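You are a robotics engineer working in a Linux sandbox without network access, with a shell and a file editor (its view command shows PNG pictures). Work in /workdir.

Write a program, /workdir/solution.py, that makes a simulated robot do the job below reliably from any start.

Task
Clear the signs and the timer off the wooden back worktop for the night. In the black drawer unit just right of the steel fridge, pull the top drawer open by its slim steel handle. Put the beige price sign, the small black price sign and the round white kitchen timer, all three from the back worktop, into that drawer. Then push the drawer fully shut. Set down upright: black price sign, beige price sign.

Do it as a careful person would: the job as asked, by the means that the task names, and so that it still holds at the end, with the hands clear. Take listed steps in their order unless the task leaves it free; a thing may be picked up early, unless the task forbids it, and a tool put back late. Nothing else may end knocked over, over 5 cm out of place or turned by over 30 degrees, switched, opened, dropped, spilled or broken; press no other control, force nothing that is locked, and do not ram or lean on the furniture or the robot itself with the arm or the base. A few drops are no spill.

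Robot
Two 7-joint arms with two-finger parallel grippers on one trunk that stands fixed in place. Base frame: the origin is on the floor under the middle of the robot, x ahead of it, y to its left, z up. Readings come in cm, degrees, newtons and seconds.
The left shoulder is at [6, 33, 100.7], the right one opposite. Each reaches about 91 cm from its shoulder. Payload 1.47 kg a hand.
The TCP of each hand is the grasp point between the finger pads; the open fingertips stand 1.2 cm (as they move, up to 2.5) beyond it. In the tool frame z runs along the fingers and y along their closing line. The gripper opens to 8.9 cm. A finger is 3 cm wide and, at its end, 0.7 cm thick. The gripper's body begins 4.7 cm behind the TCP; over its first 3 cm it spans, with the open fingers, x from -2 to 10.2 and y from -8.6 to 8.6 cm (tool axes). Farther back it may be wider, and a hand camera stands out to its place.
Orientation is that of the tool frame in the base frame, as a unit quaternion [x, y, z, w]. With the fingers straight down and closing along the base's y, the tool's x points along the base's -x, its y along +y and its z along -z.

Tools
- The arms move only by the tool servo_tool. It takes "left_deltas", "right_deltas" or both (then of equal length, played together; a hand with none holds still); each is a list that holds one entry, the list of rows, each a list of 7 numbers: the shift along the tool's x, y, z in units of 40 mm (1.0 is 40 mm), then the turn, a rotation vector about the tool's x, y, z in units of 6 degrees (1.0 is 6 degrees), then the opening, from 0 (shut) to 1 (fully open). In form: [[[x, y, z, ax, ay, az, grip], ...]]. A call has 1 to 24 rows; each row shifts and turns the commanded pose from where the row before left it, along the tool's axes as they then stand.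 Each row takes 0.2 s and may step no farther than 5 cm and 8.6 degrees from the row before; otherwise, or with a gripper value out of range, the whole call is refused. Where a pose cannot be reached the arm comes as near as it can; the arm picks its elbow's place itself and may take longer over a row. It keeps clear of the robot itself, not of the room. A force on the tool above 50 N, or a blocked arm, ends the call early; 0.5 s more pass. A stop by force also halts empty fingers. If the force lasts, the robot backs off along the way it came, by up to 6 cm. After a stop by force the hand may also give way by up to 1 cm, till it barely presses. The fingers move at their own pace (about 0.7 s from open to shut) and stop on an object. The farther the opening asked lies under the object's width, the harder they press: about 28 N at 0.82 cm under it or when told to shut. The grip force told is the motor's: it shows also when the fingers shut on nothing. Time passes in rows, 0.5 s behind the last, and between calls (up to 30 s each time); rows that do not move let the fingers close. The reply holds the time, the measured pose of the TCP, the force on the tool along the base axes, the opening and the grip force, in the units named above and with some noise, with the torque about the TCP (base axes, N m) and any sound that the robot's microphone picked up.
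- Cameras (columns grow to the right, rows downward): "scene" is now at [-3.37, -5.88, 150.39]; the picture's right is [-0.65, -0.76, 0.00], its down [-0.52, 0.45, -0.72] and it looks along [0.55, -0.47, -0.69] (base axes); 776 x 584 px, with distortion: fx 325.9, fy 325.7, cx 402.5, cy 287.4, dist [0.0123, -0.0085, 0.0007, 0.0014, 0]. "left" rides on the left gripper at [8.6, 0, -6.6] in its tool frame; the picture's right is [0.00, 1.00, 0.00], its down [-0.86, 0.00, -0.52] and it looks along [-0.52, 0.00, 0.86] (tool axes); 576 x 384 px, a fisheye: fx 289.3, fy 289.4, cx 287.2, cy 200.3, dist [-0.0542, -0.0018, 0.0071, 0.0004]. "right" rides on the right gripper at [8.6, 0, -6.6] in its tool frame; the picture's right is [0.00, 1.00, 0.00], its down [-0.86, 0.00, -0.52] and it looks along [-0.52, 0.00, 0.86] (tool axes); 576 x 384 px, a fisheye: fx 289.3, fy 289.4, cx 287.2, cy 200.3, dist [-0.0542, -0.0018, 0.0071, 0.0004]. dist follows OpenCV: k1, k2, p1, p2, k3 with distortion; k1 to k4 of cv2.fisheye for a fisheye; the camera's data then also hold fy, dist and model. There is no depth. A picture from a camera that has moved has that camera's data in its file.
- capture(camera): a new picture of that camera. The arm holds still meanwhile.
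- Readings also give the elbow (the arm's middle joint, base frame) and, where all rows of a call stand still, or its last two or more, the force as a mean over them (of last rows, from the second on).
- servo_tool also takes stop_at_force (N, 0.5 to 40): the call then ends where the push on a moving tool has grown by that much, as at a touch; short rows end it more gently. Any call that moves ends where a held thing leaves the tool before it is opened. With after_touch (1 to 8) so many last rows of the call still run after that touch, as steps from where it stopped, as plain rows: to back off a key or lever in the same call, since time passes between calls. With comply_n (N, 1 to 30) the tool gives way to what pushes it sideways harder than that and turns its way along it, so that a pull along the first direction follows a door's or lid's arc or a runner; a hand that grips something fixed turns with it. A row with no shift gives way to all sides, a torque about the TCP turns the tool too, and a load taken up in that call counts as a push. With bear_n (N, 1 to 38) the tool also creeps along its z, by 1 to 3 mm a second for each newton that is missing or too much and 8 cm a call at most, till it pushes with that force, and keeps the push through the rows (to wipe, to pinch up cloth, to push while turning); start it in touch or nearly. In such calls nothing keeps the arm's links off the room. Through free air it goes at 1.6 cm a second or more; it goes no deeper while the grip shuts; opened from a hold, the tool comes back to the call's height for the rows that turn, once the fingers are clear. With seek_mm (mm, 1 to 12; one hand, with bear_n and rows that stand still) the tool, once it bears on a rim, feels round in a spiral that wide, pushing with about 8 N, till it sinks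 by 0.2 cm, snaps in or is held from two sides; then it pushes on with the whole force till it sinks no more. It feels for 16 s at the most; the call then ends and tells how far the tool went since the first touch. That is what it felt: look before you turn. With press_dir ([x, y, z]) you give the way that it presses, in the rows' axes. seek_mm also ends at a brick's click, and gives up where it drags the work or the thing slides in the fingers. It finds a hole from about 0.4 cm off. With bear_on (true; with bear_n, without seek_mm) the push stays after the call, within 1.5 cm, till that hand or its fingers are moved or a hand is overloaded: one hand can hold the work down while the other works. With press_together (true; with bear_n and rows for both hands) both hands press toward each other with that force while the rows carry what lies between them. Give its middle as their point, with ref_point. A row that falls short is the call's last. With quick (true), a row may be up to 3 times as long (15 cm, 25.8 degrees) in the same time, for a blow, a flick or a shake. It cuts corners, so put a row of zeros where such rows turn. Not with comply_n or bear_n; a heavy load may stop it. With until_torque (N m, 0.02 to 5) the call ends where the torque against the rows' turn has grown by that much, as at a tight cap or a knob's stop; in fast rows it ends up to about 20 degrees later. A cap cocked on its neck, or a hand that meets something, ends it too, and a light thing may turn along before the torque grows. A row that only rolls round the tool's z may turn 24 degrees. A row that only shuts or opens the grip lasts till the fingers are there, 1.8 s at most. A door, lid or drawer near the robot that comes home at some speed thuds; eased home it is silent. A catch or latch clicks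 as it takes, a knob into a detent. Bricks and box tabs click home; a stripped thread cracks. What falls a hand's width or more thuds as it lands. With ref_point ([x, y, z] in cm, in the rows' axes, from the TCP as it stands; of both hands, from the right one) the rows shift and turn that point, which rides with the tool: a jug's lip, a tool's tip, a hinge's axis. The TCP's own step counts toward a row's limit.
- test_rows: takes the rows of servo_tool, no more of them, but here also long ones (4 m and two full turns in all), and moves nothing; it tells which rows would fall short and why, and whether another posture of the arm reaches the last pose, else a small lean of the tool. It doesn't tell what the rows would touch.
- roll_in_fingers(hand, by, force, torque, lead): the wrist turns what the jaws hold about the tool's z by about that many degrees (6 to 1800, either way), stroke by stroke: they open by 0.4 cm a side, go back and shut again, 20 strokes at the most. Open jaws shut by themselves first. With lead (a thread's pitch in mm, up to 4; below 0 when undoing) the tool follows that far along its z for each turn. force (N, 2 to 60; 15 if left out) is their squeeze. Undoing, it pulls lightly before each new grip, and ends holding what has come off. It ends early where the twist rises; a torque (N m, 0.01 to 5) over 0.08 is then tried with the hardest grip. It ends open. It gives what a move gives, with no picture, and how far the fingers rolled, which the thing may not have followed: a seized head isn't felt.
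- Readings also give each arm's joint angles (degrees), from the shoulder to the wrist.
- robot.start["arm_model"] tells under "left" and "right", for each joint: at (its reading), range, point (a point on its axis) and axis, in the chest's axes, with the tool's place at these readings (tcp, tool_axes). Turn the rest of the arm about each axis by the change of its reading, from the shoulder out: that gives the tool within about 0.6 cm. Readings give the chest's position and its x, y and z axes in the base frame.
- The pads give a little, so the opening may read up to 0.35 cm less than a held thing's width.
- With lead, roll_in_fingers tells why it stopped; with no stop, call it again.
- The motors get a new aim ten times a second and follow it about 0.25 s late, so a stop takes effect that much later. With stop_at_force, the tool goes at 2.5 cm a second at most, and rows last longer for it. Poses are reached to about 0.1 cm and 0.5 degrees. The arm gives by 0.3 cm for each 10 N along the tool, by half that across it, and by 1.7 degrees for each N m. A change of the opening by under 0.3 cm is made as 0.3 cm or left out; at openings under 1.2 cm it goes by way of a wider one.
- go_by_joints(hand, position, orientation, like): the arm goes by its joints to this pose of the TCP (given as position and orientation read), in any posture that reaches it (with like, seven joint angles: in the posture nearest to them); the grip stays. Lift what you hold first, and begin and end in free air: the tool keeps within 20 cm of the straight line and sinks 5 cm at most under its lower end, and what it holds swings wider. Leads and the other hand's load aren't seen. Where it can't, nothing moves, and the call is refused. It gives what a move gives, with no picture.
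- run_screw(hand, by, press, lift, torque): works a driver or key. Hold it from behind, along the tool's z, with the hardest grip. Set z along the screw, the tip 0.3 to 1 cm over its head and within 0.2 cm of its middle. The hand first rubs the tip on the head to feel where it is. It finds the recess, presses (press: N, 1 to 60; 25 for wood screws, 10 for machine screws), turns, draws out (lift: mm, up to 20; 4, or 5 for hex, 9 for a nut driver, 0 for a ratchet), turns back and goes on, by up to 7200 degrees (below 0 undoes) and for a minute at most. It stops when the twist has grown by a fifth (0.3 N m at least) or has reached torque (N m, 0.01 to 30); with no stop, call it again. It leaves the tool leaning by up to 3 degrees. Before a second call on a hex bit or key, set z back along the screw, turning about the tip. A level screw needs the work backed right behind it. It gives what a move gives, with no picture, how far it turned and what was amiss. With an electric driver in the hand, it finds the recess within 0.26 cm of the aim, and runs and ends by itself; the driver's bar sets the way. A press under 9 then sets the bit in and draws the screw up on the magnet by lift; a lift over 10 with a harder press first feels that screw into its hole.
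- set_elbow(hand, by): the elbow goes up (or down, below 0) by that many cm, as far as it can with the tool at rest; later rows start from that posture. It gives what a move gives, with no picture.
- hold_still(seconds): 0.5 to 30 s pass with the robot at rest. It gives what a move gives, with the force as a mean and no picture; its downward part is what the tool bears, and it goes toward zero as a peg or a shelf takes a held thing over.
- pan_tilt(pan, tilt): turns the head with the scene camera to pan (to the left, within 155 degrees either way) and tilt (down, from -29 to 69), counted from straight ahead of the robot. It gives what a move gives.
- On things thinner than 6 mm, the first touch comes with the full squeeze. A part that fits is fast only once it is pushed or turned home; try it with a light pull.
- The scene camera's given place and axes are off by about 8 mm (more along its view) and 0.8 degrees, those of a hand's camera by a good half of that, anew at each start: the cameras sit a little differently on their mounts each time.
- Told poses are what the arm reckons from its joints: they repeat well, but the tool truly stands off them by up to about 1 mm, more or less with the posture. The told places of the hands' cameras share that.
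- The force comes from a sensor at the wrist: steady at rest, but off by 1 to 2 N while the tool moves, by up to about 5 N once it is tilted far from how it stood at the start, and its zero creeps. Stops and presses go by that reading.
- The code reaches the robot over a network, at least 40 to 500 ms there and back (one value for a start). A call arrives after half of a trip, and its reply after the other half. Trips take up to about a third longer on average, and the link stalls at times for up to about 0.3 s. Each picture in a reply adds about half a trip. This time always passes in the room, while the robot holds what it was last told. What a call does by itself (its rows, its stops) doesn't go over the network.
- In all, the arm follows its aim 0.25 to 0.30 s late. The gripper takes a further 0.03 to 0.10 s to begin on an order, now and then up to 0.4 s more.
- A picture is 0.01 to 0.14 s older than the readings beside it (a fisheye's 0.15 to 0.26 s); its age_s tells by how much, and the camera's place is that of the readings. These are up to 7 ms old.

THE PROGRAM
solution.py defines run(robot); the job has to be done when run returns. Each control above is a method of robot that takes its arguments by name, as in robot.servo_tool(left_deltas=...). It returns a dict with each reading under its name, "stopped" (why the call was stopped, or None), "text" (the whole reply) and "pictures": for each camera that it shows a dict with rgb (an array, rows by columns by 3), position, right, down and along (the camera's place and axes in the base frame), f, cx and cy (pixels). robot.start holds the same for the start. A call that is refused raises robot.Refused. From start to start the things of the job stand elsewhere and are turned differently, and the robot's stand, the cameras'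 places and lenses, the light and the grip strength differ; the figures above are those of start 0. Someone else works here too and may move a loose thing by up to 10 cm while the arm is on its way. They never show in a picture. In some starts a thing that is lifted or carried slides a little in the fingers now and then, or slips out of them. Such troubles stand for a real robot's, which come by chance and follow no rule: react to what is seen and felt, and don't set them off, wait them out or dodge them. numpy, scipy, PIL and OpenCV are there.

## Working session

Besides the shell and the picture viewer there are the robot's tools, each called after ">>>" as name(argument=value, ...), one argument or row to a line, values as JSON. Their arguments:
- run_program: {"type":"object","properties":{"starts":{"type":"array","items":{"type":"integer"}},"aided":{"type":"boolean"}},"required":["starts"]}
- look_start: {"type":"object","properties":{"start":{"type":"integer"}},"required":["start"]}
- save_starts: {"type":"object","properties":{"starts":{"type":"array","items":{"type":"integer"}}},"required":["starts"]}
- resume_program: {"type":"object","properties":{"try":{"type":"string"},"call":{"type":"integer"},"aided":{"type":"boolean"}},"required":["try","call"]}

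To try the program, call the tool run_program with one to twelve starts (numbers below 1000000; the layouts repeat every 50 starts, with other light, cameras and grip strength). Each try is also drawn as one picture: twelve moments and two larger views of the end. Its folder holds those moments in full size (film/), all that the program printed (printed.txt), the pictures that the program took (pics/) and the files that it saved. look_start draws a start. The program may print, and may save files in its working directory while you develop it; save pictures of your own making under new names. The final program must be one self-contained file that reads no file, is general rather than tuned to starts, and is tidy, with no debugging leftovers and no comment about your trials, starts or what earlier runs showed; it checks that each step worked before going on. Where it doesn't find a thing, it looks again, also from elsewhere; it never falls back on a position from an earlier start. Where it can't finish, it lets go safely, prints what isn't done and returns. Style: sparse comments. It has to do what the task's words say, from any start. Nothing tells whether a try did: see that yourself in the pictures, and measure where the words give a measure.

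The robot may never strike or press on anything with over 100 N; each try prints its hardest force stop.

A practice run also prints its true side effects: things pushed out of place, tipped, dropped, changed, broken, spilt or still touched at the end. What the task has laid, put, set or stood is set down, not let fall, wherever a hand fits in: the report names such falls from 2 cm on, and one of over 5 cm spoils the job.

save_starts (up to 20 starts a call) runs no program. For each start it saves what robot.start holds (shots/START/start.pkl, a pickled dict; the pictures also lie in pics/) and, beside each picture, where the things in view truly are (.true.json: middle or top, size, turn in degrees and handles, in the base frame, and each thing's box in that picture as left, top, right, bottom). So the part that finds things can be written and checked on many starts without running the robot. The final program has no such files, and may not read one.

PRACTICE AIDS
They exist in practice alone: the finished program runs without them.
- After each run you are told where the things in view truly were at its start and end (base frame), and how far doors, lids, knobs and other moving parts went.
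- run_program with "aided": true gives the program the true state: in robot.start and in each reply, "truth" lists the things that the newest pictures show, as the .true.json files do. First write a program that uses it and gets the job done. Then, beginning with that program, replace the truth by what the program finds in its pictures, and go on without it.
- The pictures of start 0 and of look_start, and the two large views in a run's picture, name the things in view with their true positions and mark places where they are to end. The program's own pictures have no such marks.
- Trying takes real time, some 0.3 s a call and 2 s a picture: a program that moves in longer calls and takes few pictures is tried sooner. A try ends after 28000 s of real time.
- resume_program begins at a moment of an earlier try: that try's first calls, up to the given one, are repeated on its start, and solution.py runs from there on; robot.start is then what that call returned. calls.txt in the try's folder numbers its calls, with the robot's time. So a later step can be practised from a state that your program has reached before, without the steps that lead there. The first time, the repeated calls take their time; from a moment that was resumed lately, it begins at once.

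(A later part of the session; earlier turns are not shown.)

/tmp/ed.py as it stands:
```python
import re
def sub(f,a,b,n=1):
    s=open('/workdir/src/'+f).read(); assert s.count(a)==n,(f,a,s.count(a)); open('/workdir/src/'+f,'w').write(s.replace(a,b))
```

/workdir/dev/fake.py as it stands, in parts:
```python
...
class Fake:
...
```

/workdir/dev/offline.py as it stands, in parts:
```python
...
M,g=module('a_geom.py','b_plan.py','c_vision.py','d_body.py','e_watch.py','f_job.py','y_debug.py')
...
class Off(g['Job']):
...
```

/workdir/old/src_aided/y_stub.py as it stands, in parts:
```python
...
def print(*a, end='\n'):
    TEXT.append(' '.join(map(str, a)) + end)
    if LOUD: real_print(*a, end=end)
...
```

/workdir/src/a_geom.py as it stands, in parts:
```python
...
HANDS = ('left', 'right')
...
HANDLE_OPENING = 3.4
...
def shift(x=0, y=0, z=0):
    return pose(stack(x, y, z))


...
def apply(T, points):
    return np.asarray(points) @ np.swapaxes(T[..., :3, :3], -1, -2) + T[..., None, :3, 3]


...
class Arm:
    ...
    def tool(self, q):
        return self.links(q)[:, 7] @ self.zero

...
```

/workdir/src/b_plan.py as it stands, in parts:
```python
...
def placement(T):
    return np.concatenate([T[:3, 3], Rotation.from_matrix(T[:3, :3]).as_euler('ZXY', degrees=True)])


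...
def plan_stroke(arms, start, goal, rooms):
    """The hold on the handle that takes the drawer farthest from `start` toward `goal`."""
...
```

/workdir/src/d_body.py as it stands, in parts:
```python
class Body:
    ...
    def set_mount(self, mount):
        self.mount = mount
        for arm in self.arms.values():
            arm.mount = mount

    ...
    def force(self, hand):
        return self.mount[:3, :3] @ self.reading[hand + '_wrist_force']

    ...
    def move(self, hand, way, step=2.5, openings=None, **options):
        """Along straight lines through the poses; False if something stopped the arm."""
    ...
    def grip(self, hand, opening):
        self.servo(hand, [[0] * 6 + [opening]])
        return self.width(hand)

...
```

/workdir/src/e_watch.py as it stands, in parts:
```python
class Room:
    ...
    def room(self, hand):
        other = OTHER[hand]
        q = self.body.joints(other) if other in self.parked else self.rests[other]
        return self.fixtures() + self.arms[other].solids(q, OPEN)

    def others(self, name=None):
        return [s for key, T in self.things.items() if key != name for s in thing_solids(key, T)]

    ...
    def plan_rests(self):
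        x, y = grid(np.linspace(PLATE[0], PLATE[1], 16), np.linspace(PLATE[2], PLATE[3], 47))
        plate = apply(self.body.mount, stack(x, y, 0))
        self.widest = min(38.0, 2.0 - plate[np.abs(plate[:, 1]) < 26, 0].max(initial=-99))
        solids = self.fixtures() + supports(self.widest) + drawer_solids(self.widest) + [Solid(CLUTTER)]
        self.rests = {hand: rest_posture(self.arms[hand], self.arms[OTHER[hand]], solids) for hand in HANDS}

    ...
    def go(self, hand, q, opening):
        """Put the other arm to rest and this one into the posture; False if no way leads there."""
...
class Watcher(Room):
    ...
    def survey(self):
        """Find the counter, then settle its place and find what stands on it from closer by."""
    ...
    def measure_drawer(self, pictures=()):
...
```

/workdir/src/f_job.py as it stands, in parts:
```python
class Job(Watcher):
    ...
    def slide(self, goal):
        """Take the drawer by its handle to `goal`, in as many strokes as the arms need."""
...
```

>>> run_program(
  starts=[30,31,32,33,34,35,36,37,38,39],
)

```text
start 30: the program ran to its end; ended at 395 s after 182 calls; force stops 0; side effects: none; picture: runs/038_start30/film.png
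truly, at the start (base frame, cm): top right back counter drawer middle [73.5, 14.0, 78.8], slid to 3.0 (shut 0.0, open 47.5); kitchen timer middle [71.0, -3.0, 92.7], turned -129.0 degrees; price sign middle [76.9, 15.2, 93.9], turned 164.0 degrees; beige price sign middle [57.3, 22.0, 95.0], turned -21.0 degrees; oven door middle [55.1, -41.0, 122.9], turned to 0.0 degrees (shut 0.0, open 88.0); dial middle [71.0, -3.0, 95.8], turned to 0.0 degrees (shut 0.0, open 355.0)
truly, at the end (base frame, cm): top right back counter drawer middle [76.5, 14.0, 78.8], slid to 0.0 (shut 0.0, open 47.5); price sign middle [69.2, 11.8, 79.6], turned -150.0 degrees; beige price sign middle [68.5, 25.5, 80.8], turned -44.0 degrees; oven stop key middle [55.2, -29.3, 153.0], slid to -0.0 (shut 0.0, open 0.2); oven time dial middle [54.1, -29.3, 147.5], turned to 0.0 degrees (shut 0.0, open 180.0); oven start key middle [55.2, -52.7, 153.0], slid to -0.0 (shut 0.0, open 0.2); oven door middle [55.1, -41.0, 122.9], turned to 0.0 degrees (shut 0.0, open 88.0)
truly, parts that move: top right back counter drawer slides from 0 (shut) to 475 (open) mm: 30 at the start, -0 to 288.8 on the way, 0 at the end; oven door turns from 0 (shut) to 88 (open) degrees: 0 at the start, 0 to 0 on the way, 0 at the end; dial turns from 0 (shut) to 355 (open) degrees: 0 at the start, 0 to 0 on the way, 0 at the end; right espresso machine steam knob turns from 0 (shut) to 90 (open) degrees: 0 at the start, 0 to 0 on the way, 0 at the end; coffee grinder speed dial turns from 0 (shut) to 120 (open) degrees: 0 at the start, 0 to 0 on the way, 0 at the end; right espresso machine brew knob turns from 0 (shut) to 60 (open) degrees: 0 at the start, 0 to 0 on the way, 0 at the end; oven power switch turns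 from -9 (shut) to 9 (open) degrees: 9 at the start, 9 to 9 on the way, 9 at the end; second right back counter drawer slides from 0 (shut) to 475 (open) mm: 0 at the start, 0 to 0 on the way, 0 at the end
Done.

start 31: the program ran to its end; ended at 462 s after 188 calls; force stops 0; side effects: none; picture: runs/038_start31/film.png
truly, at the start (base frame, cm): top right back counter drawer middle [78.6, 14.0, 78.8], slid to 3.0 (shut 0.0, open 47.5); kitchen timer middle [79.0, -12.3, 92.7], turned 114.0 degrees; price sign middle [71.7, 23.2, 93.9], turned 65.0 degrees; beige price sign middle [88.7, 2.5, 95.0], turned -101.0 degrees; oven door middle [60.1, -41.0, 122.9], turned to 0.0 degrees (shut 0.0, open 88.0)
truly, at the end (base frame, cm): top right back counter drawer middle [81.6, 14.0, 78.8], slid to -0.0 (shut 0.0, open 47.5); kitchen timer middle [78.3, 24.1, 78.5], turned 148.0 degrees; oven stop key middle [60.2, -29.3, 153.0], slid to -0.0 (shut 0.0, open 0.2); oven time dial middle [59.1, -29.3, 147.5], turned to 0.0 degrees (shut 0.0, open 180.0); oven start key middle [60.2, -52.7, 153.0], slid to -0.0 (shut 0.0, open 0.2); oven door middle [60.1, -41.0, 122.9], turned to 0.0 degrees (shut 0.0, open 88.0); right espresso machine steam knob middle [65.6, 60.5, 129.2], turned to 0.0 degrees (shut 0.0, open 90.0)
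truly, parts that move: top right back counter drawer slides from 0 (shut) to 475 (open) mm: 30 at the start, -0 to 289.9 on the way, -0 at the end; oven door turns from 0 (shut) to 88 (open) degrees: 0 at the start, 0 to 0 on the way, 0 at the end; right espresso machine steam knob turns from 0 (shut) to 90 (open) degrees: 0 at the start, 0 to 0 on the way, 0 at the end; coffee grinder speed dial turns from 0 (shut) to 120 (open) degrees: 0 at the start, 0 to 0 on the way, 0 at the end; dial turns from 0 (shut) to 355 (open) degrees: 0 at the start, 0 to 0.2 on the way, 0.1 at the end; oven power switch turns from -9 (shut) to 9 (open) degrees: 9 at the start, 9 to 9 on the way, 9 at the end; second right back counter drawer slides from 0 (shut) to 475 (open) mm: 0 at the start, 0 to 0 on the way, 0 at the end; third right back counter drawer slides from 0 (shut) to 475 (open) mm: 0 at the start, 0 to 0 on the way, 0 at the end
Done.

start 32: the program ran to its end; ended at 446 s after 199 calls; force stops 0; side effects: none; picture: runs/038_start32/film.png
truly, at the start (base frame, cm): top right back counter drawer middle [78.6, 19.0, 78.8], slid to 3.0 (shut 0.0, open 47.5); kitchen timer middle [65.9, -1.1, 92.7], turned -121.0 degrees; price sign middle [83.0, 27.9, 93.9], turned -103.0 degrees; beige price sign middle [81.5, -5.4, 95.0], turned -23.0 degrees; dial middle [65.9, -1.1, 95.8], turned to 0.0 degrees (shut 0.0, open 355.0); oven door middle [60.1, -36.0, 122.9], turned to 0.0 degrees (shut 0.0, open 88.0)
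truly, at the end (base frame, cm): top right back counter drawer middle [81.6, 19.0, 78.8], slid to 0.0 (shut 0.0, open 47.5); kitchen timer middle [74.4, 9.2, 78.5], turned -151.0 degrees; price sign middle [69.0, 31.7, 79.6], turned -60.0 degrees; beige price sign middle [78.5, 24.5, 80.8], turned 75.0 degrees; oven stop key middle [60.2, -24.3, 153.0], slid to -0.0 (shut 0.0, open 0.2); oven time dial middle [59.1, -24.3, 147.5], turned to 0.0 degrees (shut 0.0, open 180.0); oven start key middle [60.2, -47.7, 153.0], slid to -0.0 (shut 0.0, open 0.2); oven door middle [60.1, -36.0, 122.9], turned to 0.0 degrees (shut 0.0, open 88.0); right espresso machine steam knob middle [65.6, 65.5, 129.2], turned to 0.0 degrees (shut 0.0, open 90.0)
truly, parts that move: top right back counter drawer slides from 0 (shut) to 475 (open) mm: 30 at the start, -0 to 285.2 on the way, 0 at the end; dial turns from 0 (shut) to 355 (open) degrees: 0 at the start, 0 to 0.1 on the way, 0.1 at the end; oven door turns from 0 (shut) to 88 (open) degrees: 0 at the start, 0 to 0 on the way, 0 at the end; coffee grinder speed dial turns from 0 (shut) to 120 (open) degrees: 0 at the start, 0 to 0 on the way, 0 at the end; right espresso machine steam knob turns from 0 (shut) to 90 (open) degrees: 0 at the start, 0 to 0 on the way, 0 at the end; oven power switch turns from -9 (shut) to 9 (open) degrees: 9 at the start, 9 to 9 on the way, 9 at the end; second right back counter drawer slides from 0 (shut) to 475 (open) mm: 0 at the start, 0 to 0 on the way, 0 at the end; third right back counter drawer slides from 0 (shut) to 475 (open) mm: 0 at the start, 0 to 0 on the way, 0 at the end
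Done.

start 33: the program ran to its end; ended at 481 s after 223 calls; force stops 0; side effects: none; picture: runs/038_start33/film.png
truly, at the start (base frame, cm): top right back counter drawer middle [68.5, 4.0, 78.8], slid to 3.0 (shut 0.0, open 47.5); kitchen timer middle [65.7, 1.5, 92.7], turned 85.0 degrees; price sign middle [55.4, 9.2, 93.9], turned 67.0 degrees; beige price sign middle [75.5, -9.4, 95.0], turned -155.0 degrees; oven door middle [50.1, -51.0, 122.9], turned to 0.0 degrees (shut 0.0, open 88.0); right espresso machine steam knob middle [55.6, 50.5, 129.2], turned to 0.0 degrees (shut 0.0, open 90.0); dial middle [65.7, 1.5, 95.8], turned to 0.0 degrees (shut 0.0, open 355.0); mug middle [66.5, 18.0, 95.7], turned -70.0 degrees; milk jug middle [64.5, 30.0, 96.0], turned -90.0 degrees
truly, at the end (base frame, cm): top right back counter drawer middle [71.5, 4.0, 78.8], slid to 0.0 (shut 0.0, open 47.5); price sign middle [63.6, 2.6, 79.6], turned 45.0 degrees; beige price sign middle [63.2, 14.7, 80.8], turned -150.0 degrees; oven stop key middle [50.2, -39.3, 153.0], slid to -0.0 (shut 0.0, open 0.2); oven time dial middle [49.1, -39.3, 147.5], turned to 0.0 degrees (shut 0.0, open 180.0); oven start key middle [50.2, -62.7, 153.0], slid to -0.0 (shut 0.0, open 0.2); right espresso machine steam knob middle [55.6, 50.5, 129.2], turned to 0.0 degrees (shut 0.0, open 90.0); espresso cup middle [73.2, 57.0, 140.5], turned -155.0 degrees; oven door middle [50.1, -51.0, 122.9], turned to 0.0 degrees (shut 0.0, open 88.0); espresso cup middle [72.0, 67.0, 140.5], turned -164.0 degrees
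truly, parts that move: top right back counter drawer slides from 0 (shut) to 475 (open) mm: 30 at the start, -0 to 288.8 on the way, 0 at the end; oven door turns from 0 (shut) to 88 (open) degrees: 0 at the start, 0 to 0 on the way, 0 at the end; right espresso machine steam knob turns from 0 (shut) to 90 (open) degrees: 0 at the start, 0 to 0 on the way, 0 at the end; dial turns from 0 (shut) to 355 (open) degrees: 0 at the start, 0 to 0 on the way, 0 at the end; coffee grinder speed dial turns from 0 (shut) to 120 (open) degrees: 0 at the start, 0 to 0 on the way, 0 at the end; oven power switch turns from -9 (shut) to 9 (open) degrees: 9 at the start, 9 to 9 on the way, 9 at the end; second right back counter drawer slides from 0 (shut) to 475 (open) mm: 0 at the start, 0 to 0 on the way, 0 at the end; third right back counter drawer slides from 0 (shut) to 475 (open) mm: 0 at the start, 0 to 0 on the way, 0 at the end
Done.

start 34: the program ran to its end; ended at 519 s after 233 calls; force stops 0; side effects: none; picture: runs/038_start34/film.png
truly, at the start (base frame, cm): top right back counter drawer middle [83.5, 14.0, 78.8], slid to 3.0 (shut 0.0, open 47.5); kitchen timer middle [85.3, -9.1, 92.7], turned 83.0 degrees; price sign middle [64.7, 8.5, 93.9], turned 34.0 degrees; beige price sign middle [77.1, -19.1, 95.0], turned -147.0 degrees; oven door middle [65.1, -41.0, 122.9], turned to 0.0 degrees (shut 0.0, open 88.0)
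truly, at the end (base frame, cm): top right back counter drawer middle [86.5, 14.0, 78.8], slid to -0.0 (shut 0.0, open 47.5); price sign middle [81.0, 26.4, 79.6], turned 77.0 degrees; beige price sign middle [76.9, 5.8, 80.8], turned -120.0 degrees; oven stop key middle [65.2, -29.3, 153.0], slid to -0.0 (shut 0.0, open 0.2); oven time dial middle [64.1, -29.3, 147.5], turned to 0.0 degrees (shut 0.0, open 180.0); oven start key middle [65.2, -52.7, 153.0], slid to -0.0 (shut 0.0, open 0.2); oven door middle [65.1, -41.0, 122.9], turned to 0.0 degrees (shut 0.0, open 88.0)
truly, parts that move: top right back counter drawer slides from 0 (shut) to 475 (open) mm: 30 at the start, -0 to 290.2 on the way, -0 at the end; oven door turns from 0 (shut) to 88 (open) degrees: 0 at the start, 0 to 0 on the way, 0 at the end; dial turns from 0 (shut) to 355 (open) degrees: 0 at the start, 0 to 0 on the way, 0 at the end; right espresso machine steam knob turns from 0 (shut) to 90 (open) degrees: 0 at the start, 0 to 0 on the way, 0 at the end; coffee grinder speed dial turns from 0 (shut) to 120 (open) degrees: 0 at the start, 0 to 0 on the way, 0 at the end; oven power switch turns from -9 (shut) to 9 (open) degrees: 9 at the start, 9 to 9 on the way, 9 at the end; second right back counter drawer slides from 0 (shut) to 475 (open) mm: 0 at the start, 0 to 0 on the way, 0 at the end; third right back counter drawer slides from 0 (shut) to 475 (open) mm: 0 at the start, 0 to 0 on the way, 0 at the end
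Done.

start 35: the program ran to its end; ended at 632 s after 307 calls; force stops 0; side effects: none; picture: runs/038_start35/film.png
truly, at the start (base frame, cm): top right back counter drawer middle [66.8, 30.1, 78.8], slid to 3.0 (shut 0.0, open 47.5); kitchen timer middle [88.4, 9.9, 92.7], turned -71.0 degrees; price sign middle [61.2, 29.8, 93.9], turned 52.0 degrees; beige price sign middle [78.0, -0.2, 95.0], turned 160.0 degrees; mug middle [46.9, 40.8, 95.7], turned -25.0 degrees; milk jug middle [36.9, 47.9, 96.0], turned -45.0 degrees
truly, at the end (base frame, cm): top right back counter drawer middle [69.0, 32.2, 78.8], slid to 0.0 (shut 0.0, open 47.5); right espresso machine steam knob middle [24.8, 53.8, 129.2], turned to 0.0 degrees (shut 0.0, open 90.0)
truly, parts that move: top right back counter drawer slides from 0 (shut) to 475 (open) mm: 30 at the start, -0 to 250.5 on the way, 0 at the end; dial turns from 0 (shut) to 355 (open) degrees: 0 at the start, 0 to 0.1 on the way, 0.1 at the end; right espresso machine brew knob turns from 0 (shut) to 60 (open) degrees: 0 at the start, 0 to 0 on the way, 0 at the end; left espresso machine brew knob turns from 0 (shut) to 60 (open) degrees: 0 at the start, 0 to 0 on the way, 0 at the end; right espresso machine steam knob turns from 0 (shut) to 90 (open) degrees: 0 at the start, 0 to 0 on the way, 0 at the end; oven door turns from 0 (shut) to 88 (open) degrees: 0 at the start, 0 to 0 on the way, 0 at the end; second right back counter drawer slides from 0 (shut) to 475 (open) mm: 0 at the start, 0 to 0 on the way, 0 at the end; third right back counter drawer slides from 0 (shut) to 475 (open) mm: 0 at the start, 0 to 0 on the way, 0 at the end
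Done.

start 36: the program ran to its end; ended at 515 s after 236 calls; force stops 0; side effects: none; picture: runs/038_start36/film.png
truly, at the start (base frame, cm): top right back counter drawer middle [66.8, 30.1, 78.8], slid to 3.0 (shut 0.0, open 47.5); kitchen timer middle [89.6, 16.2, 92.7], turned -108.0 degrees; price sign middle [59.4, 30.5, 93.9], turned 43.0 degrees; beige price sign middle [70.0, 16.3, 95.0], turned -62.0 degrees; right espresso machine steam knob middle [24.8, 53.8, 129.2], turned to 0.0 degrees (shut 0.0, open 90.0); mug middle [48.7, 39.0, 95.7], turned -25.0 degrees; milk jug middle [38.7, 46.1, 96.0], turned -45.0 degrees
truly, at the end (base frame, cm): top right back counter drawer middle [69.0, 32.2, 78.8], slid to -0.0 (shut 0.0, open 47.5); kitchen timer middle [70.4, 23.4, 78.5], turned -93.0 degrees; price sign middle [60.8, 31.6, 79.6], turned 135.0 degrees; beige price sign middle [50.5, 30.0, 80.8], turned 134.0 degrees; espresso cup middle [32.6, 70.9, 140.5], turned -110.0 degrees; right espresso machine steam knob middle [24.8, 53.8, 129.2], turned to 0.0 degrees (shut 0.0, open 90.0)
truly, parts that move: top right back counter drawer slides from 0 (shut) to 475 (open) mm: 30 at the start, -0 to 249.7 on the way, -0 at the end; right espresso machine steam knob turns from 0 (shut) to 90 (open) degrees: 0 at the start, 0 to 0 on the way, 0 at the end; oven door turns from 0 (shut) to 88 (open) degrees: 0 at the start, 0 to 0 on the way, 0 at the end; dial turns from 0 (shut) to 355 (open) degrees: 0 at the start, 0 to 0 on the way, 0 at the end; right espresso machine brew knob turns from 0 (shut) to 60 (open) degrees: 0 at the start, 0 to 0 on the way, 0 at the end; left espresso machine brew knob turns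 from 0 (shut) to 60 (open) degrees: 0 at the start, 0 to 0 on the way, 0 at the end; second right back counter drawer slides from 0 (shut) to 475 (open) mm: 0 at the start, 0 to 0 on the way, 0 at the end; third right back counter drawer slides from 0 (shut) to 475 (open) mm: 0 at the start, 0 to 0 on the way, 0 at the end
Done.

start 37: the program ran to its end; ended at 8651 s after 3234 calls; force stops 0; side effects: price sign tipped; mug was pushed out of place; milk jug was pushed out of place; picture: runs/038_start37/film.png
truly, at the start (base frame, cm): top right back counter drawer middle [61.9, -42.1, 78.8], slid to 3.0 (shut 0.0, open 47.5); kitchen timer middle [35.7, -61.6, 92.7], turned -89.0 degrees; price sign middle [38.7, -43.4, 93.9], turned -59.0 degrees; beige price sign middle [45.5, -53.5, 95.0], turned -117.0 degrees; oven door middle [10.0, -67.9, 122.9], turned to 0.0 degrees (shut 0.0, open 88.0); dial middle [35.7, -61.6, 95.8], turned to 0.0 degrees (shut 0.0, open 355.0); mug middle [63.0, -31.8, 95.7], turned -115.0 degrees
truly, at the end (base frame, cm): top right back counter drawer middle [64.0, -44.2, 78.8], slid to -0.0 (shut 0.0, open 47.5); kitchen timer middle [51.4, -28.6, 92.7], turned 26.0 degrees; price sign middle [75.1, -15.1, 94.9], turned -129.0 degrees; beige price sign middle [63.0, -38.2, 95.0], turned -180.0 degrees
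truly, parts that move: top right back counter drawer slides from 0 (shut) to 475 (open) mm: 30 at the start, -0 to 174.6 on the way, -0 at the end; oven door turns from 0 (shut) to 88 (open) degrees: 0 at the start, 0 to 0 on the way, 0 at the end; dial turns from 0 (shut) to 355 (open) degrees: 0 at the start, 0 to 1.3 on the way, 0 at the end; right espresso machine steam knob turns from 0 (shut) to 90 (open) degrees: 0 at the start, 0 to 0 on the way, 0 at the end; right espresso machine brew knob turns from 0 (shut) to 60 (open) degrees: 0 at the start, 0 to 0 on the way, 0 at the end; second right back counter drawer slides from 0 (shut) to 475 (open) mm: 0 at the start, 0 to 0 on the way, 0 at the end; third right back counter drawer slides from 0 (shut) to 475 (open) mm: 0 at the start, 0 to 0 on the way, 0 at the end; oven power switch turns from -9 (shut) to 9 (open) degrees: 9 at the start, 9 to 9 on the way, 9 at the end
Left for now: the beige sign does not come to stand in the drawer.
Left for now: the black sign does not come to stand in the drawer.
Left for now: the timer does not come to stand in the drawer.
Left for now: the beige sign does not come to stand in the drawer.
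Left for now: no hand gets at the black sign.
Left for now: the timer does not come to stand in the drawer.
Left for now: the beige sign does not come to stand in the drawer.
Left for now: no hand gets at the black sign.
Left for now: the timer does not come to stand in the drawer.
Not done: putting away the beige sign, putting away the black sign, putting away the timer.

start 38: the program ran to its end; ended at 628 s after 235 calls; force stops 0; side effects: none; picture: runs/038_start38/film.png
truly, at the start (base frame, cm): top right back counter drawer middle [83.5, 9.0, 78.8], slid to 3.0 (shut 0.0, open 47.5); kitchen timer middle [74.8, -25.3, 92.7], turned 141.0 degrees; price sign middle [76.8, -6.5, 93.9], turned 6.0 degrees; beige price sign middle [91.1, -15.6, 95.0], turned 158.0 degrees; oven door middle [65.1, -46.0, 122.9], turned to 0.0 degrees (shut 0.0, open 88.0)
truly, at the end (base frame, cm): top right back counter drawer middle [86.5, 9.0, 78.8], slid to 0.0 (shut 0.0, open 47.5); kitchen timer middle [79.7, -3.3, 78.5], turned 141.0 degrees; price sign middle [80.9, 7.5, 79.6], turned 45.0 degrees; oven stop key middle [65.2, -34.3, 153.0], slid to -0.0 (shut 0.0, open 0.2); oven time dial middle [64.1, -34.3, 147.5], turned to 0.0 degrees (shut 0.0, open 180.0); oven start key middle [65.2, -57.7, 153.0], slid to -0.0 (shut 0.0, open 0.2); right espresso machine steam knob middle [70.6, 55.5, 129.2], turned to 0.0 degrees (shut 0.0, open 90.0)
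truly, parts that move: top right back counter drawer slides from 0 (shut) to 475 (open) mm: 30 at the start, -0 to 285.3 on the way, 0 at the end; oven door turns from 0 (shut) to 88 (open) degrees: 0 at the start, 0 to 0 on the way, 0 at the end; right espresso machine steam knob turns from 0 (shut) to 90 (open) degrees: 0 at the start, 0 to 0 on the way, 0 at the end; dial turns from 0 (shut) to 355 (open) degrees: 0 at the start, 0 to 0 on the way, 0 at the end; right espresso machine brew knob turns from 0 (shut) to 60 (open) degrees: 0 at the start, 0 to 0 on the way, 0 at the end; oven power switch turns from -9 (shut) to 9 (open) degrees: 9 at the start, 9 to 9 on the way, 9 at the end; second right back counter drawer slides from 0 (shut) to 475 (open) mm: 0 at the start, 0 to 0 on the way, 0 at the end; third right back counter drawer slides from 0 (shut) to 475 (open) mm: 0 at the start, 0 to 0 on the way, 0 at the end
Done.

start 39: the program ran to its end; ended at 488 s after 188 calls; force stops 0; side effects: none; picture: runs/038_start39/film.png
truly, at the start (base frame, cm): top right back counter drawer middle [65.5, -52.7, 78.8], slid to 3.0 (shut 0.0, open 47.5); kitchen timer middle [46.8, -65.7, 92.7], turned -49.0 degrees; price sign middle [71.9, -51.1, 93.9], turned -146.0 degrees; beige price sign middle [65.1, -64.2, 95.0], turned -12.0 degrees; dial middle [46.8, -65.7, 95.8], turned to 0.0 degrees (shut 0.0, open 355.0); oven door middle [13.5, -78.5, 122.9], turned to 0.0 degrees (shut 0.0, open 88.0); mug middle [66.3, -42.6, 95.7], turned -115.0 degrees
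truly, at the end (base frame, cm): top right back counter drawer middle [67.6, -54.8, 78.8], slid to -0.0 (shut 0.0, open 47.5)
truly, parts that move: top right back counter drawer slides from 0 (shut) to 475 (open) mm: 30 at the start, -0 to 231.1 on the way, -0 at the end; dial turns from 0 (shut) to 355 (open) degrees: 0 at the start, 0 to 0.1 on the way, 0.1 at the end; oven door turns from 0 (shut) to 88 (open) degrees: 0 at the start, 0 to 0 on the way, 0 at the end; right espresso machine steam knob turns from 0 (shut) to 90 (open) degrees: 0 at the start, 0 to 0 on the way, 0 at the end; right espresso machine brew knob turns from 0 (shut) to 60 (open) degrees: 0 at the start, 0 to 0 on the way, 0 at the end; second right back counter drawer slides from 0 (shut) to 475 (open) mm: 0 at the start, 0 to 0 on the way, 0 at the end; third right back counter drawer slides from 0 (shut) to 475 (open) mm: 0 at the start, 0 to 0 on the way, 0 at the end
Done.
```

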